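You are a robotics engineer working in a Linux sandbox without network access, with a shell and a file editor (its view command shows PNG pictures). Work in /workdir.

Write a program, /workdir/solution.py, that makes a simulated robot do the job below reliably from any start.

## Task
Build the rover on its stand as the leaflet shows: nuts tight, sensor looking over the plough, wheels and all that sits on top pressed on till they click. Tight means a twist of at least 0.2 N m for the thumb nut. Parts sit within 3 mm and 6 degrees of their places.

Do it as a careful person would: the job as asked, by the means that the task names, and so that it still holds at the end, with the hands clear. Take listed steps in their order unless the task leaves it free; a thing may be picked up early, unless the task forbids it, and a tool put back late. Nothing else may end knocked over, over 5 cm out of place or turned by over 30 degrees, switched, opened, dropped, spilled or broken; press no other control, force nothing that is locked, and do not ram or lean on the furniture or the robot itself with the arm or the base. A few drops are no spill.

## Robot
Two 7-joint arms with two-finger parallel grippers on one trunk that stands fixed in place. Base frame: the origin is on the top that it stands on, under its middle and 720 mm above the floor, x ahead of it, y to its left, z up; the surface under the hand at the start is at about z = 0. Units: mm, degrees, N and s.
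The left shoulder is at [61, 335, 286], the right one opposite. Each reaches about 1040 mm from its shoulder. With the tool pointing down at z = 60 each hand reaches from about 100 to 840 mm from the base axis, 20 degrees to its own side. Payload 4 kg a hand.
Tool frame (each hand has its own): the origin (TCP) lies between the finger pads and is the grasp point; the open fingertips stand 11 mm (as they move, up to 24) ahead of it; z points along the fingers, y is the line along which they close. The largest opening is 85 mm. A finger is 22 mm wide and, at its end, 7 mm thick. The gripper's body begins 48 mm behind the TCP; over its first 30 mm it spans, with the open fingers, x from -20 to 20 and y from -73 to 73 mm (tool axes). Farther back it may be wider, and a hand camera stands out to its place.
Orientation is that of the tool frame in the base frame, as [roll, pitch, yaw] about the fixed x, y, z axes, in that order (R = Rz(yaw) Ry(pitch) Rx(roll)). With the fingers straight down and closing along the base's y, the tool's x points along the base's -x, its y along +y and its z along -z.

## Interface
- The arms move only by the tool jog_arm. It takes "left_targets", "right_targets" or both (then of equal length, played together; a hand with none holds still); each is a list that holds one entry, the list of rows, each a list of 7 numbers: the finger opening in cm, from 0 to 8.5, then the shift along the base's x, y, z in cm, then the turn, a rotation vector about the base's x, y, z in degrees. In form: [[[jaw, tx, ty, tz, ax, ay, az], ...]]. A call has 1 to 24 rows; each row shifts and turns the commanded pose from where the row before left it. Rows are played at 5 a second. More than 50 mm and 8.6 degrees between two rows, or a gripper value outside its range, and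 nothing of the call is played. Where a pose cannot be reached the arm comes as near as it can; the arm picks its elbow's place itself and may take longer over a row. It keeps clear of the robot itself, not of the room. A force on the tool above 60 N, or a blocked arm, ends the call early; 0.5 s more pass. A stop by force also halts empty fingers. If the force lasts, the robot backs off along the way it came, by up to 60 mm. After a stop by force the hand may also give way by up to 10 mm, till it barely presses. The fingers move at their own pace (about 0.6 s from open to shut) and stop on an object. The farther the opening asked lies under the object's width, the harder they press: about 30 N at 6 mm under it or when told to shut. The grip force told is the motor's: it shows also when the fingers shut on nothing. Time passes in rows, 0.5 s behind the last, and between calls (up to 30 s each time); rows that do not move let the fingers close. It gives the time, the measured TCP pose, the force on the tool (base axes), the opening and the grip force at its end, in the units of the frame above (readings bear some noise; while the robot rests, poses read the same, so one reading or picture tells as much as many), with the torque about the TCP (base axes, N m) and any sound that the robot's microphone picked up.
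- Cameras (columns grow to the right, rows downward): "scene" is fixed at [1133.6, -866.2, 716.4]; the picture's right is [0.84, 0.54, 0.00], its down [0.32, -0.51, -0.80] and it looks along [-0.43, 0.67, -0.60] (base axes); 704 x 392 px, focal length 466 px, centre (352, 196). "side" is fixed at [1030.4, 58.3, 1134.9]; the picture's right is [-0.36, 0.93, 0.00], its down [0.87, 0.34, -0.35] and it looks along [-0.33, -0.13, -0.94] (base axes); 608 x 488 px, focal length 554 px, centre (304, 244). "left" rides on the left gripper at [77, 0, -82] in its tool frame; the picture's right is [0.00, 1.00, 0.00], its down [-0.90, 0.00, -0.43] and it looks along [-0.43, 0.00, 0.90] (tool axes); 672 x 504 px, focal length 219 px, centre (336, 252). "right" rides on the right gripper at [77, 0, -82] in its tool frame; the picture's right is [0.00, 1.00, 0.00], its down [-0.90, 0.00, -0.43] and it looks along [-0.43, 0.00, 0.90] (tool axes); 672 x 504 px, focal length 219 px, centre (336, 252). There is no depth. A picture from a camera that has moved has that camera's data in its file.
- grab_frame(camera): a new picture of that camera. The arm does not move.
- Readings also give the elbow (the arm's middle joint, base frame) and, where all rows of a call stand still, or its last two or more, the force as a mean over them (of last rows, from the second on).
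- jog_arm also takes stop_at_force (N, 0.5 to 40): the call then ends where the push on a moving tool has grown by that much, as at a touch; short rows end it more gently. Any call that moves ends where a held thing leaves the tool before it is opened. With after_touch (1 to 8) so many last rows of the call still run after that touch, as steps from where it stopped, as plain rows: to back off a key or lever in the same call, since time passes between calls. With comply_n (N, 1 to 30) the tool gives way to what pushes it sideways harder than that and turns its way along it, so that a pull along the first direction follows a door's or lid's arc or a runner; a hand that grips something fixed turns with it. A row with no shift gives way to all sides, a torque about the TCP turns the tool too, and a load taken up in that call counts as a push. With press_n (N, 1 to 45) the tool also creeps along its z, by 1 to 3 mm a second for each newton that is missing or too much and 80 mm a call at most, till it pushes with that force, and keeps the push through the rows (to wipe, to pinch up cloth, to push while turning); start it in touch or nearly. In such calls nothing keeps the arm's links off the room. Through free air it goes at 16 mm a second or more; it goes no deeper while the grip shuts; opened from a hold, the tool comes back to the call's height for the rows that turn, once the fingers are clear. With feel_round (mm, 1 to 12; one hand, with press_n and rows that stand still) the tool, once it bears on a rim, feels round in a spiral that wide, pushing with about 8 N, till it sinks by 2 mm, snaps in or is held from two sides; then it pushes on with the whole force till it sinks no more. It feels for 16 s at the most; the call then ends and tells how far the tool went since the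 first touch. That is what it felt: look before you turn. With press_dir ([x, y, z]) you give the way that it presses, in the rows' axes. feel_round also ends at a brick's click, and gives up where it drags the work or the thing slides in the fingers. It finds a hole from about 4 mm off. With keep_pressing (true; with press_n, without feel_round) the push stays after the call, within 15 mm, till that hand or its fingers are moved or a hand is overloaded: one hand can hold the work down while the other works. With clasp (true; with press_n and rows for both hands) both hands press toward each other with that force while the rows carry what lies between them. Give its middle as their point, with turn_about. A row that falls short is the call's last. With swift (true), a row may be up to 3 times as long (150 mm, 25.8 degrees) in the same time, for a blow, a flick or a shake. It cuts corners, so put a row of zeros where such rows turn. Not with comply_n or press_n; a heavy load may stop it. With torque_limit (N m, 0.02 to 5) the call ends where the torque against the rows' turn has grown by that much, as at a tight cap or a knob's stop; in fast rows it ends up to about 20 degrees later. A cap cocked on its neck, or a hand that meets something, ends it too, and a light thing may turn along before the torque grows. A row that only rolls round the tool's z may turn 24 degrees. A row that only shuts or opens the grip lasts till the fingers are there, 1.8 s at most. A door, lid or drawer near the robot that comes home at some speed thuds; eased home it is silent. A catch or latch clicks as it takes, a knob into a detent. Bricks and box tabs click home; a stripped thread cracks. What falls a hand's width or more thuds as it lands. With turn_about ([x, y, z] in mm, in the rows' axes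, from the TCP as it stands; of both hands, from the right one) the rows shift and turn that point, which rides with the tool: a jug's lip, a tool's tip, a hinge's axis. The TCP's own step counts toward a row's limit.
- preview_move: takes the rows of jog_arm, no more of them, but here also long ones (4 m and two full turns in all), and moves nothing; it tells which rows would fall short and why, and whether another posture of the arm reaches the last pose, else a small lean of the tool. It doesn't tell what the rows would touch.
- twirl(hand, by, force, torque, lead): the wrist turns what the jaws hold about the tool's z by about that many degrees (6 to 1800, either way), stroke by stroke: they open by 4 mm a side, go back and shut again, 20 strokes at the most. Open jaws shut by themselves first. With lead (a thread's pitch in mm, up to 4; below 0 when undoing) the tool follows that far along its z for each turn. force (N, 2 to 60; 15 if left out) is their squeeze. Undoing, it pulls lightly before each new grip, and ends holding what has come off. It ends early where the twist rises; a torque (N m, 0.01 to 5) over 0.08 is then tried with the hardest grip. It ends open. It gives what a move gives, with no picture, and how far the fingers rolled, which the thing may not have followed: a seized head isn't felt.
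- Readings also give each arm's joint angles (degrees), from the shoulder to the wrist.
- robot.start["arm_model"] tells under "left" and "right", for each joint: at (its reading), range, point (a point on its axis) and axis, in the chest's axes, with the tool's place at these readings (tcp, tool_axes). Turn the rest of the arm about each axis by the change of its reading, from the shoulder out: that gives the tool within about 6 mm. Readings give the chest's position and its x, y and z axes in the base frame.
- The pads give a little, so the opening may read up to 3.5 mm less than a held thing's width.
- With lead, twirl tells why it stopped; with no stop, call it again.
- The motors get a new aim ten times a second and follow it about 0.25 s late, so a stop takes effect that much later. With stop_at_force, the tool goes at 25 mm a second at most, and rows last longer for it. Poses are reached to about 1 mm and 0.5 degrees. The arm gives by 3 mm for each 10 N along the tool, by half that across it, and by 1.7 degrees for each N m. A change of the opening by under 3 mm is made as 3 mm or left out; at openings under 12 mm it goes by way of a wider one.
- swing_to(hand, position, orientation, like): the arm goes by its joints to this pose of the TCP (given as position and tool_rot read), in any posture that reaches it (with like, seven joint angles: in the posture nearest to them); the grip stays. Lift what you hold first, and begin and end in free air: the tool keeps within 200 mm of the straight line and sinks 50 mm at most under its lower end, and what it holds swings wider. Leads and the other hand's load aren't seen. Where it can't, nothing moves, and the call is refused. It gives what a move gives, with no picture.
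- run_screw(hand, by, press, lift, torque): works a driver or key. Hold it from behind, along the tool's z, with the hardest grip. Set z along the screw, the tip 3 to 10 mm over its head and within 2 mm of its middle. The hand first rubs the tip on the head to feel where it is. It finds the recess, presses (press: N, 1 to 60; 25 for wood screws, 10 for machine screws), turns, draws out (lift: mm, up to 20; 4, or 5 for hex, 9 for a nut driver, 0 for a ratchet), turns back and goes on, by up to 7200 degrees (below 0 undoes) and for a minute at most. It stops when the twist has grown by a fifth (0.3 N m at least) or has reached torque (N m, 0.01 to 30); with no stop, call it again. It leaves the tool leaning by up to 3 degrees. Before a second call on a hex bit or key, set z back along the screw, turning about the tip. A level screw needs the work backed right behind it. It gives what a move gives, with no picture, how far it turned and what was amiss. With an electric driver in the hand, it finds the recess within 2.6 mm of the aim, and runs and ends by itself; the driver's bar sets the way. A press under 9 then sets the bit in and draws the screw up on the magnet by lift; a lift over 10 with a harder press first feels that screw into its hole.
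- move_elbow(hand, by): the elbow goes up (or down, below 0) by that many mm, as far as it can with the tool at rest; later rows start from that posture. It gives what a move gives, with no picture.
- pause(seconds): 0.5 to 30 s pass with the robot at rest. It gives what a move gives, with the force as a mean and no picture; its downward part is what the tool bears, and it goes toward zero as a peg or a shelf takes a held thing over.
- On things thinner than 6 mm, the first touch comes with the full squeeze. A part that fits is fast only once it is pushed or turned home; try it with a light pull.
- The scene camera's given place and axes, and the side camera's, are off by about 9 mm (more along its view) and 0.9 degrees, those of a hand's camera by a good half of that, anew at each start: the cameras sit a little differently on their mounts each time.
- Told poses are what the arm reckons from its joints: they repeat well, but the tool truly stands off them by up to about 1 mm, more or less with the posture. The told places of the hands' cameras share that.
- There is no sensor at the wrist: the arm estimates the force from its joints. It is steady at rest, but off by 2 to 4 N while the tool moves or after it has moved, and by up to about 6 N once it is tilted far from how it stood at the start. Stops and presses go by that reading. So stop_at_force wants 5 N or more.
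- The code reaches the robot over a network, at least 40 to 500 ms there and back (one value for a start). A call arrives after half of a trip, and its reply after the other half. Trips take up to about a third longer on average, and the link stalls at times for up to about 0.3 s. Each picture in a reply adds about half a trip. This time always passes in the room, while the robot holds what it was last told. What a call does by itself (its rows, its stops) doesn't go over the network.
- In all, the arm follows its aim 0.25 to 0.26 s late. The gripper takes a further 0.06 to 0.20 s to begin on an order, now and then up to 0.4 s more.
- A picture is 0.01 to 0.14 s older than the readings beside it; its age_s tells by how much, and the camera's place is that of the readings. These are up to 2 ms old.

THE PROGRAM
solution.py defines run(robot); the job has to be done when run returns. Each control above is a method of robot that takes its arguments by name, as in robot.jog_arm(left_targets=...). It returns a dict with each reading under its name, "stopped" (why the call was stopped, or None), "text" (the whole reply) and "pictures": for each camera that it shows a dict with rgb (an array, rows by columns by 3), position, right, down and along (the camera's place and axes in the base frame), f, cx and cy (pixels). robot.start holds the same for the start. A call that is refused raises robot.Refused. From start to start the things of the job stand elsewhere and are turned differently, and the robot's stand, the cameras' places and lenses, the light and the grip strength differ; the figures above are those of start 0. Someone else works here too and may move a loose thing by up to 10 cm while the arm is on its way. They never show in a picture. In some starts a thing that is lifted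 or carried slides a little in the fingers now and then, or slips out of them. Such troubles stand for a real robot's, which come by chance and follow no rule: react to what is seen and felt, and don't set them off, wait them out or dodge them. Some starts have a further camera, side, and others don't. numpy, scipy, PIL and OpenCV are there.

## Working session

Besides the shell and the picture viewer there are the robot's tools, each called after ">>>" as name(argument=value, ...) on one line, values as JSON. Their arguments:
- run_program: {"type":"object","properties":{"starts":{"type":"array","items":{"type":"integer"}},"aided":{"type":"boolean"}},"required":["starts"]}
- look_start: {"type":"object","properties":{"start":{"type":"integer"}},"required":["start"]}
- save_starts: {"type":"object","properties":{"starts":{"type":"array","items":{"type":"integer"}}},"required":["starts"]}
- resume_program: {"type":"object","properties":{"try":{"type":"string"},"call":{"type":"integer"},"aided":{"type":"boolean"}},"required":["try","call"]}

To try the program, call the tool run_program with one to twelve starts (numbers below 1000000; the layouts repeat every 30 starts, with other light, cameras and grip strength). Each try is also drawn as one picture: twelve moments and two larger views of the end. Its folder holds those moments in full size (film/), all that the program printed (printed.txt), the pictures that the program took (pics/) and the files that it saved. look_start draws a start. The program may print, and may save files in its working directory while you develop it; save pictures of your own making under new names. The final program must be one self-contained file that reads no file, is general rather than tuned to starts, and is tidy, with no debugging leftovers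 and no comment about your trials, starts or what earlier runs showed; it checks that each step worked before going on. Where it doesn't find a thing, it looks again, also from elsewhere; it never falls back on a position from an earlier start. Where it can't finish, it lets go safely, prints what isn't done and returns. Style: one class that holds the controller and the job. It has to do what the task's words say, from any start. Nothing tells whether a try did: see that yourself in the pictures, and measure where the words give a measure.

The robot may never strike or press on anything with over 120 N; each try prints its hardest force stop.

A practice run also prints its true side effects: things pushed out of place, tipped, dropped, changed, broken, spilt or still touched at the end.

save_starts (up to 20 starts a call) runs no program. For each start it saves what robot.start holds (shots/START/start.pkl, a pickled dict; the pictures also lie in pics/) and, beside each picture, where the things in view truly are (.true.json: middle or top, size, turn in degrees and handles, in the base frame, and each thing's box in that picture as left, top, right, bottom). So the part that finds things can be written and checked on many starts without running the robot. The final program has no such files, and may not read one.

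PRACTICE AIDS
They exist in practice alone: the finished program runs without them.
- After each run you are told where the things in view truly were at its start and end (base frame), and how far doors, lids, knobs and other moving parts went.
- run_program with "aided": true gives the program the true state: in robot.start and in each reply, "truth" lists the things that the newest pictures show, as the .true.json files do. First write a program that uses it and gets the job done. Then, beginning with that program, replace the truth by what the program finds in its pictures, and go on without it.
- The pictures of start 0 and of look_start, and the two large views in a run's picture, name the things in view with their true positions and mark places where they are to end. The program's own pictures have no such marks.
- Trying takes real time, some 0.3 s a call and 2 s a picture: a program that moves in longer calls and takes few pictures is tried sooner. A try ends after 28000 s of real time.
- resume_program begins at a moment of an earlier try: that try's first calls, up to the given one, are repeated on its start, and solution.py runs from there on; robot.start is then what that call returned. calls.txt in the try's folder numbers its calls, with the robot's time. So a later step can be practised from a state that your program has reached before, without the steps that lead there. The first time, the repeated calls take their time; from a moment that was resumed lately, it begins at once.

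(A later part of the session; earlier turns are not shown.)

```bash
cd /workdir && sed -n 295,460p src/s6_job.py
```

```text
        kind, frame = load.thing.kind, tool @ load.frame
        seen = sighting(kind, frame, [view], (4, 1, 0.7, 0.7, 2, 0.7), axes=tool)
        slid = sighting(kind, frame, [view], (9, 1, 9, 1, 14, 1), axes=tool,
                        reaches=(16, 6, 2.5, 2, 1.5))
        swung = best_of(sighting(kind, tool @ pose(y=angle) @ load.frame, [view],
                                 (4, 1, 4, 1, 8, 1), axes=tool) for angle in (-30, -15, 15, 30))
        seen = best_of([seen, altered(slid, match=slid.match - 0.08),
                        altered(swung, match=swung.match - 0.2)])
        load.frame, load.thing.pose = inv(tool) @ seen.pose, seen.pose

    def measure_seat(self, goal):
        """Where a pose on the chassis lies for this hand, by one picture of load and rover."""
        view = self.look()
        self.measure_load(altered(view, screens=[self.chassis] + self.built))
        frame, share = fit(self.rover, self.chassis.pose, [without(view, [self.load.thing], 2)],
                           (3, 3, 2, 0.5, 0.5, 1.2), (7, 2.5, 2, 1.5))
        self.load.goal = frame @ inv(self.chassis.pose) @ goal if share > DOUBTFUL else goal
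        return self.load.goal

    def is_seated(self, thing, views):
        """Whether the views show a mounted part in its seat; a fast one can't be a little off."""
        if not views:
            return False
        frame, _ = fit(self.rover, self.chassis.pose, views, (4, 4, 3, 1.5, 1, 1.5))
        change = frame @ inv(self.chassis.pose)
        screens = [altered(t, pose=change @ t.pose) for t in self.screens(thing)]
        views = [altered(view, screens=screens) for view in views]
        wanted, scope = altered(thing, pose=change @ thing.pose), 2.5 if thing.fast else 1
        seen = sighting(thing.kind, wanted.pose, views, (2, 2, 2, 3, 3, 3),
                        reaches=(4, 2.5, 2, 1.5))
        return (seen.match > (DOUBTFUL if thing.fast else FAIR) and not reverse_of(seen, views)
                and twist_between(thing.kind, seen.pose, wanted.pose) < 6 * scope
                and norm(middle_of(seen) - middle_of(wanted)) < 3 * scope)

    def note_built(self, things):
        self.built = things
        self.rover = shape_of(SHAPES["chassis"].prisms + [
            altered(p, corners=carry(inv(self.chassis.pose) @ thing.pose, p.corners))
            for thing in things for p in SHAPES[thing.kind].prisms], 8)

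    def confirm(self, thing, views):
        """Checks a mounted part, in doubt from all sides; one that is amiss counts as lost."""
        if not (self.is_seated(thing, views)
                or self.is_seated(thing, self.look_around(middle_of(thing), 190))):
            self.note_built([t for t in self.built if t is not thing])
            self.loose.append(altered(thing, lost=True))
            raise RuntimeError(f"the {thing.kind} doesn't sit in its place")

    # ---- handling

    def approach(self, plan):
        """Looks at a part from close by and brings the fingers over it; gives the tool's aim."""
        thing = plan.thing
        self.use(plan.hand)
        hover = thing.pose @ plan.grip.aim @ pose(-HOVER * UP)
        self.travel(hover)
        self.opening = WIDE
        self.move(hover)
        view = altered(self.look(), screens=self.screens(thing))
        seen = sighting(thing.kind, thing.pose, [view], (4, 4, 0.3, 0.5, 0.5, 5))
        thing.lost = True
        clear = seen.match > (FAIR if thing.studied else SURE) or seen.edges > CERTAIN
        if (not clear or twist_between(thing.kind, seen.pose, thing.pose) > 30
                or not thing.studied and reverse_of(seen, [view])):
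            raise RuntimeError(f"the {thing.kind} isn't where it was")
        thing.pose = levelled(seen.pose)
        aim = thing.pose @ plan.grip.aim @ pose((0, plan.take.shift, 0))
        self.opening = float(plan.take.opening)
        self.move(aim @ pose(-(HOVER - 10) * UP))
        return aim

    def clear_rack(self, held):
        """Slides a wheel rack aside by its gripped wheel if wheels would scrape over it."""
        near = [t for t in self.fixtures + self.loose
                if "wheel" in t.kind and norm((t.pose - held.pose)[:2, 3]) < 105]
        own = [t for t in near if t.kind == f"{held.kind} rack" and overlap(held, t)]
        if any(crowds(rack, held.kind, self.passage(held.kind, seat), 2)
               for rack, seat in product(own, self.free_seats(held.kind))):
            across = carry(inv(self.chassis.pose), held.pose[:3, 3])[1]
            shift = self.chassis.pose[:3, 1] * np.sign(across) * max(0, BERTH - abs(across))
            self.ease(shifted(self.tool(), shift + UP))
            for thing in near:
                thing.pose = shifted(thing.pose, shift)

    def pick(self, plan):
        """Grips a part and lifts it."""
        thing, aim = plan.thing, self.approach(plan)
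        self.ease(aim)
        self.settle(aim)
        self.open_to(0, -plan.take.shift)
        self.play(np.zeros(6), 1)
        width = float(self.reading("width"))
        if abs(width - plan.grip.width) > 3:
            self.open_to(max(width + 8, plan.take.opening))
            raise RuntimeError(f"the fingers missed the {thing.kind}")
        thing.lost = False
        self.load = Record(thing=thing, frame=inv(plan.grip.frame), width=width, homes=[])
        self.clear_rack(thing)
        self.load.homes.append(thing.pose)
        self.move(shifted(self.tool(), 25 * UP), pace=8)
        self.move(shifted(self.tool(), (HOVER - 25) * UP))

    def drag(self, plan):
        """Slides a part over the table with the fingertips on its top."""
        shift = (plan.goal - plan.thing.pose)[:3, 3]
        aim = self.approach(plan)
        self.ease(aim @ pose(-7 * UP))
        self.jog(aim @ pose(3 * UP), pace=2, stop_at_force=5)
        self.jog(shifted(self.tool(), shift), pace=4, press_n=7, press_dir=(-UP).tolist())
        plan.thing.pose = plan.goal
        self.move(self.tool() @ pose(-HOVER * UP), pace=15)

    def tool_for(self, frame):
        """The tool pose that puts the load at a pose."""
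        return frame @ inv(self.load.frame)

    def let_go(self, fingers):
        self.load = None
        self.open_to(fingers.opening, fingers.shift)
        self.move(self.tool() @ pose(-HOVER * UP), pace=15)

    def shortfall(self, way):
        """How much farther the load has to go along the way into its seat."""
        gap = (self.load.goal - self.tool() @ self.load.frame)[:3, 3]
        return gap @ way - PARTS[self.load.thing.kind].slack

    def feed_in(self, way, beyond):
        """Moves the load so far beyond its seat, or till it touches; gives the idle force.

        A snug part that catches on the rim is tried again, ever farther to either side.
        """
        traits = PARTS[self.load.thing.kind]
        for aside in sorted(range(-5, 6), key=abs) if traits.snug else [0]:
            aim = self.load.goal @ pose((0, 0.7 * aside, 0))
            self.settle(self.tool_for(shifted(aim, -(traits.entry + 5) * way)))
            idle = self.reading("force")
            self.jog(self.tool_for(shifted(aim, beyond * way)), pace=1.5, stop_at_force=6)
            if self.shortfall(way) < 5:
                break
        return idle

    def push_home(self, way, idle):
        """Pushes the load straight on, ever harder, till it clicks; then takes the push off.

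        The arm bends aside under a push, so each step also undoes the drift and the side force.
        A load that doesn't click under a firm push is rocked a little.
        """
        start, sent = self.tool(), np.zeros(6)
        for _ in range(16):
            tool, force = self.tool(), self.reading("force") - idle
            if self.clicked or -force @ way > FIRM or self.shortfall(way) < -5:
                break
            aside = (start - tool)[:3, 3] + 0.15 * force
            step = np.r_[(aside + (2.5 - aside @ way) * way) / 10, turn_of(start @ inv(tool))]
            self.play(step, 1)
            sent += step
        forward = self.chassis.pose[:3, 0]
        for axis in (forward, np.cross(forward, way)):
            for angle, count in () if self.clicked else ((0.8, 2), (-0.8, 4), (0.8, 2)):
                self.play(np.r_[0, 0, 0, angle * axis], count)
        self.play((np.r_[(self.tool() - start)[:3, 3] / 10, 0, 0, 0] - sent) / 5, 5)

    def line_up(self, plan, way):
        """Brings the load before its seat and measures both there."""
        tool = self.tool_for(self.measure_seat(plan.goal))
        twist, room = norm(turn_of(self.load.frame @ plan.grip.frame)), self.room(plan.thing)
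```

```bash
cd /workdir && cat src/s3_vision.py src/s5_plan.py
```

```text
# ------------------------------------------------------------------------------------ vision


def view_of(picture, mount=np.eye(4), tool=None, opening=None):
    """A picture with its camera's pose; a hand camera's fingers are marked as blind."""
    told = pose(picture["position"])
    axes = np.transpose([picture[name] for name in ("right", "down", "along")])
    told[:3, :3] = Rotation.from_matrix(axes).as_matrix()
    image = cv2.GaussianBlur(np.asarray(picture["rgb"], "f4"), (0, 0), 0.6)
    view = Record(image=image, told=told, pose=told @ mount, focal=picture["f"],
                  centre=np.array([picture["cx"], picture["cy"]]) - 0.5,
                  open=np.ones(image.shape[:2], "u1"), screens=[], tints=[])
    if tool is not None:
        blot(view, view.open, gripper(round(opening)).prisms[2:], tool, 2)
    bench = np.array(list(product(range(300, 900, 10), range(-600, 600, 10), [0])))
    pixels = project(view, bench)
    wood = sample(image, pixels[sample(view.open, pixels) > 0])
    wood = wood[(wood[:, 0] > wood[:, 1]) & (wood[:, 1] > 1.1 * wood[:, 2])]
    view.wood = np.median(wood if len(wood) > 20 else image.reshape(-1, 3), 0)
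    return view


def project(view, points):
    seen = (points - view.pose[:3, 3]) @ view.pose[:3, :3]
    return view.focal * seen[..., :2] / np.maximum(seen[..., 2:], 1) + view.centre


def sample(image, pixels):
    """The picture's values at any array of places; zero outside of it."""
    flat = pixels.reshape(-1, 2).astype("f4")
    grid = np.pad(flat, ((0, 512 - len(flat) % 512), (0, 0))).reshape(-1, 512, 2)
    values = cv2.remap(image, grid, None, cv2.INTER_LINEAR).reshape(-1, *image.shape[2:])
    return values[:len(flat)].reshape(pixels.shape[:-1] + image.shape[2:])


def blot(view, mask, prisms, frame, border):
    """Clears the part of a mask that some prisms cover."""
    for p in prisms:
        outline = cv2.convexHull(project(view, carry(frame, p.corners)).round().astype("i4"))
        cv2.fillConvexPoly(mask, outline, 0)
        if border:
            cv2.polylines(mask, [outline], True, 0, 2 * border)


def without(view, things, border=1):
    """The view, blind also where these things stand."""
    mask = view.open.copy()
    for thing in things:
        blot(view, mask, SHAPES[thing.kind].prisms, thing.pose, border)
    return altered(view, open=mask)


def unexplained(view, things, kept):
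    """The view with only a share kept of the colours that these things account for."""
    tints = tints_of(view).copy()
    for colour in range(ANY):
        mask = np.ones_like(view.open)
        for thing in things:
            blot(view, mask, [p for p in SHAPES[thing.kind].prisms if colour in (p.colour, METAL)
                              or colour <= PALE and p.colour >= METAL], thing.pose, 1)
        tints[..., colour] = tints[..., colour] * np.maximum(mask, kept)
    return altered(view, tints=[tints])


def in_sight(view, shape, frame, points):
    """Which points of a shape are hidden neither by itself nor by the view's screens."""
    shown = sample(view.open, project(view, carry(frame, points))) > 0
    for screen, place in [(shape, frame)] + [(SHAPES[s.kind], s.pose) for s in view.screens]:
        apart = norm(carry(place, screen.middle) - carry(frame, shape.middle))
        if apart < shape.radius + screen.radius + 60:
            shown[shown] = ~hidden_by(screen, carry(inv(place), view.pose[:3, 3]),
                                      carry(inv(place) @ frame, points[shown]))
    return shown


def outline_of(shape, frame, view):
    """Points on the edges that the view shows of a shape, and the edges' directions."""
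    eye = carry(inv(frame), view.pose[:3, 3])
    facing = (shape.planes[:, :3] @ eye + shape.planes[:, 3] > 0)[shape.between]
    edges = np.flatnonzero((facing[:, 0] != facing[:, 1]) | (facing[:, 0] & shape.sharp))
    ends = np.cumsum(norm(shape.runs[edges], axis=1))
    marks = np.arange(0.5, ends[-1], max(1.5, ends[-1] / 1200))
    index = np.searchsorted(ends, marks)
    directions = unit(shape.runs[edges[index]])
    points = (shape.starts + shape.runs)[edges[index]] - (ends[index] - marks)[:, None] * directions
    shown = in_sight(view, shape, frame, points)
    return points[shown], directions[shown]


def match_edges(view, frame, points, directions, reach):
    """For points on a shape's edges, where the picture has an edge within reach (pixels)."""
    pixels = project(view, carry(frame, points))
    along = unit(project(view, carry(frame, points + 0.1 * directions)) - pixels)
    across = along[:, ::-1] * [1, -1]
    steps = np.arange(-reach - 1, reach + 1.01, 0.5)
    lines = pixels[:, None] + steps[:, None] * across[:, None]
    left, middle, right = (sample(view.image, lines + k * along[:, None]) / view.wood
                           for k in (-1, 0, 1))
    profile = (left + middle + right) / 3
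    slope = norm(profile[:, 2:] - profile[:, :-2], axis=2)
    before, peak, after = slope[:, :-2], slope[:, 1:-1], slope[:, 2:]
    is_edge = (peak >= before) & (peak > after) & (peak > norm(left - right, axis=2)[:, 2:-2])
    is_edge &= sample(view.open, lines[:, 2:-2]) > 0
    merit = is_edge * np.sqrt(peak) * np.exp(-(steps[2:-2] / reach) ** 2)
    best = np.arange(len(points)), merit.argmax(1)
    bend = np.minimum(before - 2 * peak + after, -1e-6)
    offsets = steps[2:-2][best[1]] + (is_edge * 0.25 * (before - after) / bend)[best]
    return Record(view=view, points=points, across=across, offsets=offsets,
                  strength=np.sqrt(np.minimum(peak, 0.4)),
                  pixels=pixels + offsets[:, None] * across,
                  weights=is_edge[best] * np.clip((peak[best] - 0.03) / 0.1, 0, 1))


def misses(match, frame, view=None):
    """By how many pixels the edges of a shape at this pose miss the picture's."""
    pixels = project(view or match.view, carry(frame, match.points))
    return ((pixels - match.pixels) * match.across).sum(1)


def best_step(matches, slopes, freedom):
    """Of many steps within the freedom, the one that lays a shape's edges on the strongest."""
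    strength = np.vstack([m.strength for m in matches])
    picks, width = np.arange(0, len(strength), len(strength) // 700 + 1), strength.shape[1]
    rng, steps = np.random.default_rng(0), np.zeros((1, 6))
    for spread in (1, 0.4, 0.15):
        jumps = rng.uniform(-spread, spread, (900, 6)) * freedom
        steps = np.vstack([steps, np.resize(steps, (900, 6)) + jumps])
        columns = np.round(2 * steps @ slopes[:, picks]).astype(int) + width // 2
        merits = strength[picks, columns.clip(0, width - 1)] * (columns >= 0) * (columns < width)
        steps = steps[np.argsort(-merits.sum(1))[:15]]
    return steps[0]


def fit(shape, frame, views, freedom, reaches=(9, 2.5, 2, 1.5), axes=np.eye(4)):
    """Moves a shape till its edges meet the pictures'; gives its pose and the share that do.

    freedom is how far it may be off along and about the axes.
    """
    pivot = axes.copy()
    pivot[:3, 3] = carry(frame, shape.middle)
    rest, step, stiffness = inv(pivot) @ frame, np.zeros(6), 4 / (np.square(freedom) + 1e-6)
    for reach in reaches:
        matches = [match_edges(v, frame, *outline_of(shape, frame, v), reach) for v in views]
        weights = np.concatenate([m.weights for m in matches])
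        trials = [pivot @ motion(step + nudge) @ rest for nudge in 0.01 * np.eye(7, 6)]
        errors = np.array([np.concatenate([misses(m, t) for m in matches]) for t in trials])
        slopes = (errors[:6] - errors[6]) * 100
        change = best_step(matches, slopes, freedom) if reach > 5 else np.zeros(6)
        for scale in () if reach > 5 else (reach, reach / 2, reach / 3):
            weighted = slopes * weights / (1 + ((errors[6] + change @ slopes) / scale) ** 2) ** 2
            change = -np.linalg.solve(weighted @ slopes.T + np.diag(stiffness),
                                      weighted @ errors[6] + stiffness * step)
        step += change
        frame = pivot @ motion(step) @ rest
    met = np.minimum(3 * weights, 1) * np.exp(-((errors[6] + change @ slopes) / 0.9) ** 2)
    return frame, met.sum() / (len(met) + 10)


# ---------------------------------------------------------------------------------- planning

HANDS = {"left": 1, "right": -1}
OTHER = {"left": "right", "right": "left"}
LINKS = (420.8, 314.3, 309.5)
WIDE, HOVER, STEEPEST, DEAREST = 85, 75, 62, 100
TILTS = (0, -12, 12, -24, 24, -33, 33, -40, 40, -47, 47, -54, 54, -61, 61)


def pointing_down(at, yaw):
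    return pose(at, z=yaw, y=180)


def shoulder_of(hand):
    return np.array([60, 330 * HANDS[hand], 285.8])


def parking(hand):
    return pointing_down((310, 385 * HANDS[hand], 450), 90 * HANDS[hand])


def senses_of(hand):
    side = HANDS[hand]
    return np.array([-side, 1, side, 1, side, 1, side])


def wrist_of(hand, tool):
    """The wrist, from the shoulder."""
    return carry(tool, -LINKS[2] * UP) - shoulder_of(hand)


def lean_of(tool):
    return angle_between(tool[:3, 2], -UP)


def upright(tool, share=1):
    """The tool, with a share of its lean taken out."""
    return turned(tool, share * lean_of(tool) * unit(np.cross(tool[:3, 2], -UP)))


def joints_for(hand, tool):
    """The joint angles that give a tool pose with the elbow at its highest, or None."""
    upper, fore, _ = LINKS
    wrist = wrist_of(hand, tool)
    if not 270 < norm(wrist) < 724 or wrist[0] < 70:
        return None
    bend = np.arccos((wrist @ wrist - upper ** 2 - fore ** 2) / (2 * upper * fore))
    dip = np.arccos(unit(wrist)[2]) - np.arctan2(fore * np.sin(bend), upper + fore * np.cos(bend))
    heading, dip, bend = np.degrees([np.arctan2(wrist[1], wrist[0]), dip, bend])
    rest = pose(y=-dip - bend, z=-heading) @ tool
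    twist = np.degrees(np.arctan(rest[1, 2] / (rest[0, 2] + 1e-9)))
    rest = pose(z=-twist) @ rest
    nod, roll = np.degrees(np.arctan2([rest[0, 2], -rest[1, 0]], [rest[2, 2], -rest[1, 1]]))
    if abs(nod) > 112 or abs(roll) > 165 or abs(nod) < 12:
        return None
    return senses_of(hand) * [heading, dip, 0, bend, twist, nod, roll]


def arm_of(hand, joints):
    """Points along an arm, and its tool's pose."""
    angles, frame, points = senses_of(hand) * joints, pose(shoulder_of(hand)), []
    for k, length in enumerate(LINKS):
        frame = frame @ pose(z=angles[2 * k], y=angles[2 * k + 1]) @ pose(length * UP)
        points.append(carry(frame, np.outer(np.arange(-9, 1) * length / 10, UP)))
    return np.vstack(points), frame @ pose(z=angles[6] + 180)


def room_of(things, shunned=()):
    """What the arms have to keep clear of, and the tool poses that they had better not use."""
    cloud = np.vstack([carry(t.pose, SHAPES[t.kind].cloud) for t in things] + [np.empty((0, 3))])
    middle = sum(t.pose[1, 3] for t in things if t.kind == "chassis")
    return Record(things=things, cloud=cloud, tall=cloud[cloud[:, 2] > 110][::2], known={},
                  sides=(min(middle - 660, -400), max(middle + 660, 400)), shunned=shunned,
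                  arms={hand: arm_of(hand, joints_for(hand, parking(hand)))[0] for hand in HANDS})


def gap_to(shape, points, reach=40):
    near = ((points > shape.corners.min(0) - reach) & (points < shape.corners.max(0) + reach))
    return distance_to(shape, points[near.all(1)]).min(initial=reach)


def swept(points, direction, lengths):
    return np.vstack([points + length * direction for length in lengths])


def arm_margins(room, hand, points):
    """By how much an arm clears tall things, the other arm and the room beside the table."""
    return [cdist(points[:-2], room.tall).min(initial=999) - 66,
            cdist(points, room.arms[OTHER[hand]]).min() - 210,
            points[:, 1].min() - room.sides[0], room.sides[1] - points[:, 1].max()]


def reach_for(room, hand, tool):
    """The posture in which a hand works at a tool pose, with its cost; or None."""
    postures = [joints_for(hand, shifted(tool, HOVER * way)) for way in (0, UP, -tool[:3, 2])]
    if any(joints is None for joints in postures) or np.ptp(postures, axis=0).max() > 80:
        return None
    joints = postures[0]
    margin = np.min([arm_margins(room, hand, arm_of(hand, each)[0]) for each in postures[::2]])
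    cost = (5 * ramp(norm(wrist_of(hand, tool)), 680, 724) + 2 * ramp(abs(joints[5]), 25, 12)
            + 10 * ramp(margin, 35, 0) ** 2
            + 9 * sum(norm((tool - other) * [50, 50, 50, 1]) < 12 for other in room.shunned))
    return Record(joints=joints, cost=cost) if margin > 0 else None


def fingers_for(room, tool, width):
    """The opening and the sideways shift with which the fingers best get to a grip; or None."""
    def gap_of(opening, shift, points):
        hand = gripper(round(opening))
        floor = lowest(hand, tool @ pose((0, shift, 0)))
        return gap_to(hand, points - [0, shift, 0], 6) if floor > 1 else -1

    points, choices = carry(inv(tool), room.cloud), []
    points = points[(abs(points[:, :2]) < 130).all(1)]
    shut = gap_of(width, 0, swept(points, -tool[2, :3], (0, 10, 25, 45)))
    points = swept(points, UP, (0, 8, 20, 45))
    for spare, shift in ((16, 0), (10, 0), (6, 0), (8, 3), (8, -3)) if shut > 0 else ():
        opening = max(12, width + spare)
        gap = min(shut, gap_of(opening, shift, points)) if opening <= WIDE else 0
        cost = 8 * ramp(gap, 5, 0) ** 2 + 6 * ramp(spare / 2 - abs(shift), 7, 0) ** 2
        if gap > 0:
            choices.append(Record(opening=opening, shift=shift, cost=cost))
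    return cheapest(choices)


def cheapest(choices):
    return min(filter(None, choices), key=lambda choice: choice.cost, default=None)


def access(room, hand, tool, width):
    """How a hand gets to a grip and away from it, with the cost; or None."""
    key = (np.round(tool, 2) + 0.0).tobytes()
    if (key, hand) not in room.known:
        room.known[key, hand] = reach_for(room, hand, tool)
    arm = room.known[key, hand]
    if arm and (key, width) not in room.known:
        room.known[key, width] = fingers_for(room, tool, width)
    fingers = arm and room.known[key, width]
    return fingers and altered(fingers, joints=arm.joints, cost=arm.cost + fingers.cost)


def tilted(frame, tilt, width, bite):
    """The tool that leans about a frame's y, with its fingertips past the origin by the bite."""
    sine, cosine = -np.sin(np.radians(tilt)), np.cos(np.radians(tilt))
    x = 11 * np.clip(sine / 0.6, -1, 1) - bite * sine
    z = fingertip(width) - (bite - (11 * np.sign(sine) - x) * sine) / cosine
    return frame @ pose(y=tilt) @ pose((-x, 0, -z))


def grips_for(thing):
    """The ways to take a thing from above as it lies.

    In the thing's own frame, aim is the tool before the fingers close and frame the tool after.
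    """
    traits, own, tried = PARTS[thing.kind], inv(thing.pose), []
    for turn, spot, side in product(traits.alike, traits.holds, SIDES):
        frame = thing.pose @ turn @ spot.frame
        closing, down = side * frame[:3, 0], unit(frame[:3, 0] * frame[2, 0] - UP)
        skews = spot.skews if abs(frame[2, 1]) < 0.2 else (0,)
        frame[:3, :3] = np.c_[np.cross(closing, down), closing, down]
        key = (np.round(frame + spot.bite, 2) + 0.0).tobytes()
        if abs(closing[2]) > 0.65 or key in tried:
            continue
        tried.append(key)
        for tilt, skew in product(TILTS, skews):
            aim, tool = (tilted(frame @ pose(z=angle), tilt, spot.width,
                                min(spot.bite, frame[2, 3] - 2)) for angle in (skew, 0))
            across = (spot.width + 26 * abs(np.sin(np.radians(skew)))) / np.cos(np.radians(skew))
            cost = spot.cost + (lean_of(aim) / 16) ** 2 + 4 * abs(closing[2]) + abs(skew) / 3
            if lean_of(aim) < STEEPEST and across < WIDE - 6:
                yield Record(aim=own @ aim, frame=own @ tool, across=across, width=spot.width,
                             cost=cost)


def suits(room, thing, grip):
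    """Whether the hand gets to a grip past the rest of the part, and that has room to turn."""
    shape = SHAPES[thing.kind]
    points = swept(carry(inv(grip.aim), shape.cloud), UP, (0, 10, 25, 45))
    around = carry(grip.frame @ inv(thing.pose @ grip.aim), room.cloud)
    return (gap_to(gripper(round(grip.across + 5)), points) > 0.5
            and (grip.across == grip.width or gap_to(shape, around) > 3))


def plan_move(room, thing, goal, fair_lean=16, limit=DEAREST):
    """The cheapest way to bring a thing to a pose in one grip, or None."""
    best, ends = None, goal @ PARTS[thing.kind].alike
    for grip in sorted(grips_for(thing), key=lambda g: g.cost):
        leans = np.degrees(np.arccos(-(ends @ grip.frame)[:, 2, 2].clip(-1, 1)))
        costs = np.where(leans < STEEPEST, grip.cost + (leans / fair_lean) ** 2, np.inf)
        for hand in HANDS if costs.min() < limit else ():
            take = access(room, hand, thing.pose @ grip.aim, grip.across)
            for k in np.argsort(costs) if take and suits(room, thing, grip) else ():
                if costs[k] + take.cost >= limit:
                    break
                put = access(room, hand, ends[k] @ grip.frame, grip.width)
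                if put:
                    cost = costs[k] + take.cost + put.cost + max(abs(put.joints - take.joints)) / 70
                    if cost < limit:
                        limit = cost
                        best = Record(thing=thing, hand=hand, grip=grip, take=take, put=put,
                                      goal=ends[k], seat=None, cost=cost)
    return best


def grippable(room, thing):
    return plan_move(room, thing, thing.pose)


def places_at(spot, room, kind, attitude):
    """The poses in which a part can lie at a spot, clear of the things around it."""
    shape = SHAPES[kind]
    frames = [resting(shape, heading @ attitude) for heading in turns("z", 8)]
    frames = [shifted(f, (spot - carry(f, shape.middle)) * [1, 1, 0]) for f in frames]
    return [f for f in frames if gap_to(shape, carry(inv(f), room.cloud)) > 12]


def plan_drag(room, thing):
    """A way to slide a thing, with shut fingers on its top, to where it can be gripped."""
    shape, slides, plans = SHAPES[thing.kind], [], []
    for length, heading in product((35, 70, 130), turns("z", 8)):
        path = [shifted(thing.pose, way * heading[:3, 0]) for way in np.linspace(0, length, 6)]
        gaps = [gap_to(shape, carry(inv(frame), room.cloud)) for frame in path]
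        if min(gaps[1:]) >= min(gaps[0], 4):
            then = grippable(room, altered(thing, pose=path[-1]))
            slides.append(then and Record(goal=path[-1], cost=then.cost + length / 20))
    skin = carry(thing.pose, shape.points)
    top = skin[skin[:, 2] > skin[:, 2].max() - 1]
    top = top[np.argsort(norm(top - middle_of(thing), axis=1))][::len(top) // 8 + 1]
    for slide in sorted(filter(None, slides), key=lambda s: s.cost):
        for point, yaw, tilt, hand in product(top, range(0, 360, 45), (0, -24, 24, -40, 40), HANDS):
            aim = inv(thing.pose) @ tilted(pointing_down(point, yaw), tilt, 0, 0)
            take = access(room, hand, thing.pose @ aim, 0)
            put = take and access(room, hand, slide.goal @ aim, 0)
            if put:
                cost = take.cost + put.cost + (tilt / 16) ** 2 + norm(point - top[0]) / 5
                plans.append(Record(thing=thing, hand=hand, grip=Record(aim=aim, width=0),
                                    take=altered(take, opening=0), goal=slide.goal, cost=cost))
        if plans:
            break
    return cheapest(plans)


def crowds(other, kind, frames, margin):
    """Whether a thing comes nearer than the margin to a part in any of these poses."""
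    shape, cloud = SHAPES[kind], carry(other.pose, SHAPES[other.kind].cloud)
    return any(gap_to(shape, carry(inv(frame), cloud), margin + 1) < margin for frame in frames)
```

```bash
cd /workdir && cat dev/L.py dev/wrap.py dev/v3.py dev/lg.sh dev/rep.py dev/t30.py; ls dev; ls; ls tries 2>/dev/null | tail -30
```

```text
import pickle,sys,glob,time,os
os.environ['OMP_NUM_THREADS']='1';os.environ['OPENBLAS_NUM_THREADS']='1'
sys.path.insert(0,'/workdir/dev')
from u import sheet,gam
open('/workdir/dev/sol.py','w').write(''.join(open(f).read() for f in sorted(glob.glob('/workdir/src/s*.py'))))
from sol import *
import sol
np.set_printoptions(precision=2,suppress=True,linewidth=200)
NAMES={'drive motor':'motor','motor clamp':'clamp','rover battery':'battery','thumb nut':'nut','rover wheel':'wheel','deck':'deck','controller':'controller','plough':'plough'}
def tool_of(p):
    h=p['cam']; T=pose(p['state'][h+'_position']); T[:3,:3]=Rotation.from_euler('xyz',p['state'][h+'_tool_rot'],degrees=True).as_matrix(); return T
def mk(p,mount=np.eye(4)):
    v=view_of(p,mount,tool_of(p),p['state'][p['cam']+'_width']) if p['cam'] in('left','right') else view_of(p)
    v.cam=p['cam']; v.tag=p['tag']; return v
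def shots(i,run=13): return pickle.load(open(f'/workdir/runs/{run:03d}_start{i}/shots.pkl','rb'))
def starts(i):
    s=pickle.load(open(f'/workdir/shots/{i}/start.pkl','rb')); return [dict(p,cam=c,tag='start',state=s) for c,p in s['pictures'].items()]
def truth(S):
    return list({(t['name'],tuple(t['centre'])):t for s in S for t in s['truth'] or []}.values())
def draw(v,things,scale=2,crop=None):
    im=cv2.resize(gam(np.clip(v.image,0,255).astype('u1'),.8),None,fx=scale,fy=scale,interpolation=cv2.INTER_CUBIC)
    for k,T in things:
        for q in project(v,carry(T,outline_of(SHAPES[k],T,v)[0])): cv2.circle(im,tuple(((q+.5)*scale).astype(int).tolist()),0 if scale<3 else 1,(0,255,0),-1)
    if crop:
        c=((project(v,carry(things[0][1],SHAPES[things[0][0]].middle))+.5)*scale); im=cv2.getRectSubPix(im,(crop,crop),tuple(np.clip(c,0,[im.shape[1]-1,im.shape[0]-1]).round().tolist()))
    return im
def desc(T): return f"{T[:3,3].round(1)} {Rotation.from_matrix(T[:3,:3]).as_euler('xyz',degrees=True).round(1)}"
import json
from PIL import Image
class Run:
    def __init__(s,name):
        s.d=glob.glob(f'/workdir/runs/{name}')[0]; vars(s).update(pickle.load(open(s.d+'/log.pkl','rb'))); s.V={v['n']:v for v in s.views}
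    def view(s,n):
        m=s.V[n]; F=sorted([f[:-4] for f in glob.glob(s.d+'/pics/*.png') if not os.path.basename(f).startswith('000')],key=lambda f:int(os.path.basename(f).split('_')[0])); f=F[len(F)-len(s.views)+list(s.V).index(n)]; assert f.endswith(m['hand']); p=json.load(open(f+'.json')); p['rgb']=np.array(Image.open(f+'.png').convert('RGB'))
        v=view_of(p,m['mount'],m['tool'],m['width']); v.tool=m['tool']; v.truth=m['truth']; v.n=n; v.width=m['width']; v.hand=m['hand']; return v
    def at(s,n): return [f for f in s.fits if f['n']==n]
    def builder(s,n):
        b=RoverBuilder(Record(start=None)); vars(b).update([c for k,c in s.cks if k<=n][-1]); return b
def zoom(v,things,p,w=160,size=640,mask=True):
    c=project(v,np.array(p,float)); sc=size/w; M=np.array([[sc,0,size/2-sc*c[0]],[0,sc,size/2-sc*c[1]]])
    im=cv2.warpAffine(gam(np.clip(v.image,0,255).astype('u1'),.7),M,(size,size),flags=cv2.INTER_CUBIC)
    if mask:
        m=cv2.warpAffine(v.open*255,M,(size,size))>127; im[m^np.roll(m,1,0)|m^np.roll(m,1,1)]=(0,128,255)
    for (k,T),col in zip(things,[(0,255,0),(255,0,0),(255,0,255)]*9):
        for q in project(v,carry(T,outline_of(SHAPES[k] if isinstance(k,str) else k,T,v)[0])): cv2.circle(im,tuple((M@[*q,1]).round().astype(int).tolist()),1,col,-1)
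    return im
COL=[(30,30,30),(200,200,200),(40,80,220),(220,30,30),(30,160,60),(220,190,20),(130,130,150),(160,120,120)]
def topmap(b,extra=(),sc=0.55):
    y0=b.chassis.pose[1,3]+620; im=np.full((int(780*sc),int(1240*sc),3),(235,215,180),'u1')
    px=lambda P:np.c_[(y0-P[:,1])*sc,(960-P[:,0])*sc].round().astype('i4')
    L=[(carry(t.pose,p.corners),p.colour) for t in b.things() for p in SHAPES[t.kind].prisms if p.solid]
    for C,c in sorted(L,key=lambda a:a[0][:,2].max()): cv2.fillConvexPoly(im,cv2.convexHull(px(C)),COL[c])
    for h in HANDS: cv2.circle(im,tuple(px(shoulder_of(h)[None])[0].tolist()),int(723*sc),(0,0,0),1)
    for sh,T in extra:
        for p in sh.prisms: cv2.polylines(im,[cv2.convexHull(px(carry(T,p.corners)))],True,(255,0,255),1)
    return im
def stock(i):
    b=RoverBuilder(Record(start=None)); vars(b).update(pickle.load(open('/workdir/dev/B13.pkl','rb'))[i])
    for t in b.loose: t.pose=levelled(t.pose)
    return b
def rv(R,i):
    r=R.reviews[i]; b=RoverBuilder(Record(start=None)); vars(b).update(pickle.loads(pickle.dumps(r['b']))); return b,[R.view(n) for n in r['ns']],r
def surveyed(name):
    R=Run(name); n=R.cks[0][0]; b=R.builder(n)
    views=[R.view(k) for k in R.V if k<=n][:12]
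    return R,b,[altered(v,pose=v.told@b.mounts[v.hand]) for v in views]


# ======================= development logging (not part of the program)
import pickle, os, sys, time, copy, traceback, resource
np.set_printoptions(precision=1, suppress=True, linewidth=220)
G = Record(n=0, reviews=[], views=[], fits=[], cks=[], b=None, truth=None, t0=time.time())
def dl(A, B):
    D = inv(A) @ B
    return '[' + ' '.join(f'{x:.1f}' for x in D[:3, 3]) + '|' + ' '.join(f'{x:.1f}' for x in turn_of(D)) + ']'
def dw(A, B):
    return '[' + ' '.join(f'{x:.1f}' for x in (B - A)[:3, 3]) + '|' + ' '.join(f'{x:.1f}' for x in turn_of(B @ inv(A))) + ']'
LOG = open('log.txt', 'w')
def log(*a):
    print(*a, file=LOG, flush=True)
class Proxy:
    def __init__(s, r): s.r = r; s.start = r.start; s.Refused = r.Refused; s.hard = ''
    def __getattr__(s, k):
        def f(**kw):
            try: r = getattr(s.r, k)(**kw)
            except s.Refused as e:
                log('   REFUSED', k, kw, e); raise
            G.n += 1
            if k == 'grab_frame':
                G.truth = r.get('truth'); return r
            h = G.b.hand
            hard = [l for l in r['text'].split('\n') if l.startswith('hardest')]
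            if hard and hard[0] != s.hard: s.hard = hard[0]; log('   !!ARM', G.n, k, hard[0])
            if sys._getframe(3).f_code.co_name == 'push_home':
                ld = G.b.load; T = pose(r[h + '_position']); T[:3, :3] = Rotation.from_euler('xyz', r[h + '_tool_rot'], degrees=True).as_matrix()
                log(f'   push #{G.n}', dw(ld.goal, T @ ld.frame), r[h + '_force'], r['stopped'] or '', r.get('heard') or '')
            elif r['stopped'] or r.get('heard') or 'press_n' in kw or k == 'twirl':
                ld = G.b.load; T = pose(r[h + '_position']); T[:3, :3] = Rotation.from_euler('xyz', r[h + '_tool_rot'], degrees=True).as_matrix()
                log(f'   #{G.n} t{r["time_s"]} {k}', {a: v for a, v in kw.items() if a in ('press_n', 'feel_round', 'stop_at_force', 'by')}, 'off', dw(G.goal, T @ ld.frame) if ld and hasattr(G, 'goal') else r[h + '_position'], 'F', r[h + '_force'], 'w', r[h + '_width'], str(r['stopped'])[:48], 'HEARD ' + str(r['heard']) if r.get('heard') else '', r.get('fingers rolled', ''))
            return r
        return f
_look = RoverBuilder.look
def look(self):
    v = _look(self); v.n = G.n
    G.views.append(dict(n=G.n, hand=self.hand, tool=self.tool(), width=float(self.reading('width')), mount=self.mounts[self.hand], truth=G.truth))
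    return v
RoverBuilder.look = look
_fit = fit
def fit(shape, frame, views, freedom, *a, **kw):
    r = _fit(shape, frame, views, freedom, *a, **kw)
    if sys._getframe(1).f_code.co_name in ('measure_seat', 'measure_rover'):
        log(f'     rover #{views[0].n} {r[1]:.2f}', dw(frame, r[0])); G.fits.append(dict(n=views[0].n, kind='chassis', prior=frame, pose=r[0], match=r[1], by='rover', built=copy.deepcopy(G.b.built)))
    return r
_sighting = sighting
def sighting(kind, frame, views, freedom, **kw):
    r = _sighting(kind, frame, views, freedom, **kw); by = sys._getframe(1).f_code.co_name
    if (len(views) == 1 or by == 'is_seated' and views) and by not in ('search', 'spot', 'sightings', 'reverse_of', '<genexpr>') and hasattr(views[0], 'n'):
        tr = [np.array(t['centre']) - middle_of(r) for t in G.truth or [] if t['name'].endswith(kind)]
        A = kw.get('axes', np.eye(4))
        m = pose(SHAPES[kind].middle)
        log(f'     {by} #{views[0].n} {kind} {r.match:.2f}', dw(inv(A) @ frame @ m, inv(A) @ r.pose @ m), f'truth{min(tr, key=norm)}' if tr else '')
        G.fits.append(dict(n=views[0].n, kind=kind, prior=frame, pose=r.pose, match=r.match, by=by, screens=copy.deepcopy(views[0].screens)))
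    return r
_next = RoverBuilder.next_move
def next_move(self, kind):
    G.cks.append((G.n, copy.deepcopy({k: v for k, v in vars(self).items() if k not in ('robot', 'state', 'rover')})))
    dump()
    p = _next(self, kind); G.goal = p.goal
    log(f'@{G.n} t{self.state["time_s"]} {kind}: {p.thing.kind} from {p.thing.pose[:3, 3]} to {p.goal[:3, 3]} {p.hand} cost {p.cost:.0f} lean {lean_of(p.thing.pose @ p.grip.aim):.0f}/{lean_of(p.goal @ p.grip.aim):.0f} ' + (f'w{p.grip.width} open {p.take.opening:.0f}/{p.put.opening:.0f} r{np.argmin(tilts_from_rests(p.thing.kind, p.goal))}+{min(tilts_from_rests(p.thing.kind, p.goal)):.0f} {"SEAT" if p.seat is not None else "TABLE"}' if p.grip.width else 'DRAG'))
    return p
RoverBuilder.next_move = next_move
_review = RoverBuilder.review
def review(self, views, middle, reach, trusted):
    G.reviews.append(dict(ns=[v.n for v in views], middle=middle, reach=reach, trusted=trusted, truth=G.truth, b=copy.deepcopy({k: v for k, v in vars(self).items() if k not in ('robot', 'state', 'rover')})))
    old = [(t, t.lost) for t in self.loose]; t0 = time.process_time()
    _review(self, views, middle, reach, trusted); o = ''
    for t in self.loose:
        if all(t is not u or l != t.lost for u, l in old):
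            tr = [np.array(x['centre']) - middle_of(t) for x in G.truth or [] if x['name'].endswith(t.kind)]; tl = tilts_from_rests(t.kind, t.pose)
            o += f' {t.kind}{"?" if t.lost else ""} {t.match:.2f} {middle_of(t).round().astype(int)} r{np.argmin(tl)}+{min(tl):.0f}' + (f' err{min(map(norm, tr)):.0f}' if tr else '')
    G.reviews[-1]['after'] = copy.deepcopy([t for t in self.loose if all(t is not u for u, l in old)])
    log(f'   review #{G.n} R{len(G.reviews) - 1} v{len(views)} {time.process_time() - t0:.0f}s:{o}')
RoverBuilder.review = review
def dump():
    pickle.dump(dict(views=G.views, fits=G.fits, cks=G.cks, reviews=G.reviews), open('log.pkl', 'wb'))
_print = print
def print(*a, **kw):
    if 'file' not in kw: _print('>>>', G.n, *a, file=LOG, flush=True)
    _print(*a, **kw)
def run(robot):
    b = G.b = RoverBuilder(Proxy(robot))
    if robot.start['time_s'] > 0:
        folder, n = open('/workdir/tmp/resume.txt').read().split(); G.n = int(n)
        vars(b).update([c for k, c in pickle.load(open(f'/workdir/runs/{folder}/log.pkl', 'rb'))['cks'] if k == G.n][0])
        b.rover = shape_of(SHAPES['chassis'].prisms + [altered(p, corners=carry(inv(b.chassis.pose) @ t.pose, p.corners)) for t in b.built for p in SHAPES[t.kind].prisms], 8)
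        RoverBuilder.take_stock = lambda self: None
        for t in b.built: t.fast = PARTS[t.kind].clicks or t.kind == 'nut'
    try:
        (globals().get('experiment') or RoverBuilder.run)(b)
    except Exception:
        print(traceback.format_exc())
    dump()
    print('built', len(b.built), 't', b.state['time_s'], 'real', round(time.time() - G.t0), 'cpu', round(time.process_time()), 'MB', resource.getrusage(0).ru_maxrss // 1000)
_ml = RoverBuilder.measure_load
def measure_load(self, view):
    old = self.load.frame; _ml(self, view)
    if norm(turn_of(self.load.frame @ inv(old))) > 6: log(f'   SWUNG #{view.n}', dw(old, self.load.frame))
RoverBuilder.measure_load = measure_load
_cr = RoverBuilder.clear_rack
def clear_rack(self, held):
    old = held.pose; _cr(self, held)
    if held.pose is not old: log(f'   RACK #{G.n}', dw(old, held.pose))
RoverBuilder.clear_rack = clear_rack
from L import *
# v3.py run:n[:w] ... raw zoom and the prior/best outlines
ims=[]
for a in sys.argv[1:]:
    r,n,*w=a.split(':'); R=Run(r); n=min(k for k in R.V if k>=int(n)); v=R.view(n); F=[f for f in R.at(n) if f['kind']!='chassis']; f=max(F,key=lambda f:f['match']); w=int((w or [200])[0])
    c=carry(f['pose'],SHAPES[f['kind']].middle); im=zoom(v,[],c,w,300,False); cv2.putText(im,f'{r[-2:]}:{n}',(5,20),0,.6,(255,255,0),2)
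    ims.append(np.vstack([im,zoom(v,[(f['kind'],f['pose'])],c,w,300,False)]))
Image.fromarray(np.hstack(ims)).save('/workdir/tmp/a.jpg',quality=88)
#!/bin/bash
# lg.sh run start from to
awk -v a=$3 -v b=$4 '{ if (match($0,/[#@][0-9]+|^>>> [0-9]+/)) { s=substr($0,RSTART,RLENGTH); gsub(/[^0-9]/,"",s); n=s+0 } if (n>=a && n<=b) print }' /workdir/runs/$(printf %03d $1)_start$2/log.txt | sed "s/stopped in row [0-9]* ([a-z]* hand)://; s/jog_arm //; s/measure_load/ld/; s/^ *//; s/'//g; s/stop_at_force/stop/; s/-0\.0/0/g; s/\([ [|]\)0\.0/\10/g; s/the force on the.*/force/" | awk '{ if ($1=="ld" && p==$2) next; p=($1=="ld")?$2:""; print }' | cut -c1-${5:-170}
import glob
def rep(old,new,n=1):
    hits=[(f,open(f).read()) for f in sorted(glob.glob('/workdir/src/s*.py'))]
    c=sum(s.count(old) for f,s in hits)
    if c==0 or (n and c!=n): print('!!!! MATCHES',c,old[:90]); return
    for f,s in hits:
        if old in s: open(f,'w').write(s.replace(old,new))
def block(first,nxt,new):
    for f in sorted(glob.glob('/workdir/src/s*.py')):
        s=open(f).read()
        if first in s:
            a=s.index(first); b=s.index(nxt,a+1) if nxt else len(s); open(f,'w').write(s[:a]+new+s[b:]); return
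    print('!!!! NO BLOCK',first)
from L import *
# pivot hypotheses for in-hand measures
for d in sorted(glob.glob('/workdir/runs/'+sys.argv[1])):
    R=Run(d.split('/')[-1]); o=d.split('/')[-1]; N=0
    for n in R.V:
        F=[f for f in R.at(n) if f['by']=='measure_load']
        if not F: continue
        N+=1
        best=max(f['match'] for f in F)
        if best>0.45: continue
        v=R.view(n); v=altered(v,screens=F[0]['screens']); T=v.tool; k=F[0]['kind']
        S=[sighting(k,T@pose(y=a)@inv(T)@F[0]['prior'],[v],(4,1,4,1,8,1),axes=T) for a in (-30,-15,15,30)]
        s=best_of(S)
        if s.match>best+0.03:
            m=pose(SHAPES[k].middle); A=inv(T)@F[0]['prior']@m; B=inv(T)@s.pose@m
            o+=f"\n  #{n} {k} {F[0]['match']:.2f} {F[1]['match']:.2f} -> {s.match:.2f} {(B-A)[:3,3].round(1)} {turn_of(B@inv(A)).round(0)}"
    print(o,N,flush=True)
B13.pkl
C0.pkl
K13.pkl
L.py
S27.pkl
X13.pkl
ba.py
base.py
col.pkl
dims.txt
drop.py
e1.py
e2.py
e3.py
e4.py
e5.py
e6.py
e7.py
e8.py
e9.py
ed1.py
ed10.py
ed11.py
ed12.py
ed13.py
ed2.py
ed3.py
ed4.py
ed5.py
ed6.py
ed7.py
ed8.py
ed9.py
fit2.py
fit3.py
fitm.py
geom.py
hand.pkl
leaf.py
lg.sh
lint.py
rep.py
sharp.py
sol.py
sum.py
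t1.py
t10.py
t11.py
t12.py
t13.py
t14.py
t15.py
t16.py
t17.py
t18.py
t19.py
t2.py
t20.py
t21.py
t22.py
t23.py
t24.py
t25.py
t26.py
t27.py
t28.py
t3.py
t30.py
t31.py
t32.py
t33.py
t34.py
t35.py
t36.py
t37.py
t38.py
t39.py
t4.py
t40.py
t5.py
t6.py
t7.py
t8.py
t9.py
u.py
v1.py
v2.py
v3.py
wrap.py
dev
mk.sh
mont.py
pics
runs
shots
solution.py
src
start0
tab.py
tmp
```

```bash
cd /workdir/dev && sed -n 286,296p ../src/s6_job.py; ./lg.sh 22 42 658 730 150 | head -90
```

```text
                hints = [middle_of(t) * [1, 1, 0] for t in self.loose if t.lost and t.kind == kind]
                for hint in [h for h in hints if all(norm(h - v) > 60 for v in visited)][-1:]:
                    visited.append(hint)
                    self.review(self.look_around(hint, 140), hint, (150, 150), 70)
        self.loose = [t for t in self.loose if not t.lost or t.kind != kind]

    def measure_load(self, view):
        """Finds how the load sits in the fingers, also where it has slid or swung round."""
        load, tool = self.load, self.tool()
        kind, frame = load.thing.kind, tool @ load.frame
        seen = sighting(kind, frame, [view], (4, 1, 0.7, 0.7, 2, 0.7), axes=tool)
@658 t1688.3 sensor: sensor from [633.   83.3   1.8] to [ 739.2 -149.6   35.2] right cost 16 lean 47/10 w44 open 60/60 r0+57 SEAT
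approach #664 sensor 0.64 [1.2 1.3 0|0 0 0.3] 
REFUSED swing_to {hand: right, position: [730.4764714679688, -149.57924321678937, 150.0], orientation: [-179.99999873136883, 10.00000292240995, -179.8
ld #687 sensor 0.48 [-1.9 -0.2 -0.1|0.1 -0.1 0] 
rover #687 0.48 [0.4 0.1 0.1|0 -0.2 -0.5]
ld #690 sensor 0.44 [0.5 0.3 0.1|0 1.1 0] 
rover #690 0.41 [0.1 -0.1 -0.5|0 -0.3 -0.5]
#694 t1759.4 {stop: 6} off [-1.7 -1.0 19.5|-0.3 -0.5 -0.2] F [1.2, 0, 0.3] w 43.9  force
#695 t1765.5 {press_n: 12, feel_round: 3} off [2.6 -0.2 7.4|-0.4 -2.3 -0.7] F [0.8, 0.7, 1.6] w 43.9  it sank and bears  
push #696 [2.8 0.8 7.3|-0.4 -2.0 -0.3] [-1.2, 0, 5.2]  
push #697 [2.8 0.8 7.3|-0.4 -2.1 -0.3] [-2.4, -0.4, 7.8]  
push #698 [2.9 0.8 7.2|-0.4 -2.4 -0.3] [-1.8, -1.0, 10.7]  
push #699 [2.9 0.8 7.2|-0.4 -2.2 0] [-1.1, -0.3, 12.5]  
push #700 [3.0 0.8 7.2|-0.4 -2.3 -0.1] [-3.1, -1.0, 16.4]  
push #701 [2.9 1.0 7.2|-0.3 -1.9 -0.1] [-1.2, -0.5, 17.9]  
push #702 [3.0 1.0 7.2|-0.3 -2.2 -0.1] [-1.9, -0.4, 21.5]  
push #703 [3.0 1.0 7.2|-0.4 -2.2 -0.4] [-1.1, 0.3, 23.4]  
push #704 [3.1 1.0 7.2|-0.4 -2.2 -0.4] [-2.9, -0.6, 26.0]  
push #705 [3.1 1.0 7.2|-0.4 -2.2 -0.3] [-2.2, -0.4, 29.2]  
push #706 [3.2 1.0 7.1|-0.4 -2.5 -0.1] [-2.3, -0.1, 32.4]  
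push #707 [3.1 1.0 7.2|-0.4 -1.9 -0.2] [-0.3, 0.4, 34.1]  
push #708 [2.9 1.3 6.8|0.7 -1.7 -0.2] [0.2, 1.2, 33.4]  
push #709 [3.1 0.8 6.3|-0.8 -2.1 0.1] [0.7, 0.6, 32.2]  
push #710 [3.1 0.8 6.3|-0.5 -2.1 0.1] [0.3, 0, 32.5]  
push #711 [2.8 0.9 6.3|-0.3 -0.8 0] [1.7, 0.7, 32.8]  
push #712 [3.4 0.9 6.1|-0.4 -3.5 -0.1] [-0.8, -0.4, 32.6]  
push #713 [3.1 1.1 6.2|-0.4 -1.8 -0.1] [0.6, -0.6, 32.7]  
push #714 [3.0 1.1 6.3|-0.4 -1.7 -0.1] [0.8, 0, 1.6]  
ld #715 sensor 0.48 [-0.8 0 0|0 -0.4 -0.1] 
SWUNG #715 [19.5 -0.1 -7.5|0.2 34.1 -0.1]
rover #715 0.46 [0.5 -0.4 -0.6|0 -0.3 -0.3]
ld #718 sensor 0.43 [-0.3 -0.1 0.2|0 -0.2 -0.1] 
rover #718 0.41 [0.6 0 -0.5|0 -0.3 -0.3]
>>> 718 Trying again: the sensor sits badly in the fingers.
ld #722 sensor 0.24 [-0.2 0 0|-0.1 0 0.1] 
SWUNG #722 [-1.3 0 -8.0|-0.2 6.9 0.2]
#725 t1814.1 {stop: 9} off [-105.1 234.3 -17.7|66.1 27.4 -120.9] F [-0.3, 0.5, 1.7] w 43.9  force
#726 t1815.9 {stop: 9} off [-105.7 233.8 -17.9|65.4 27.9 -121.4] F [0, 0.9, 0.5] w 43.9  force
>>> 726 Trying again: the right hand met something on its way.
ld #730 sensor 0.50 [-1.4 0 -0.2|-0.1 0.1 0.1] 
```

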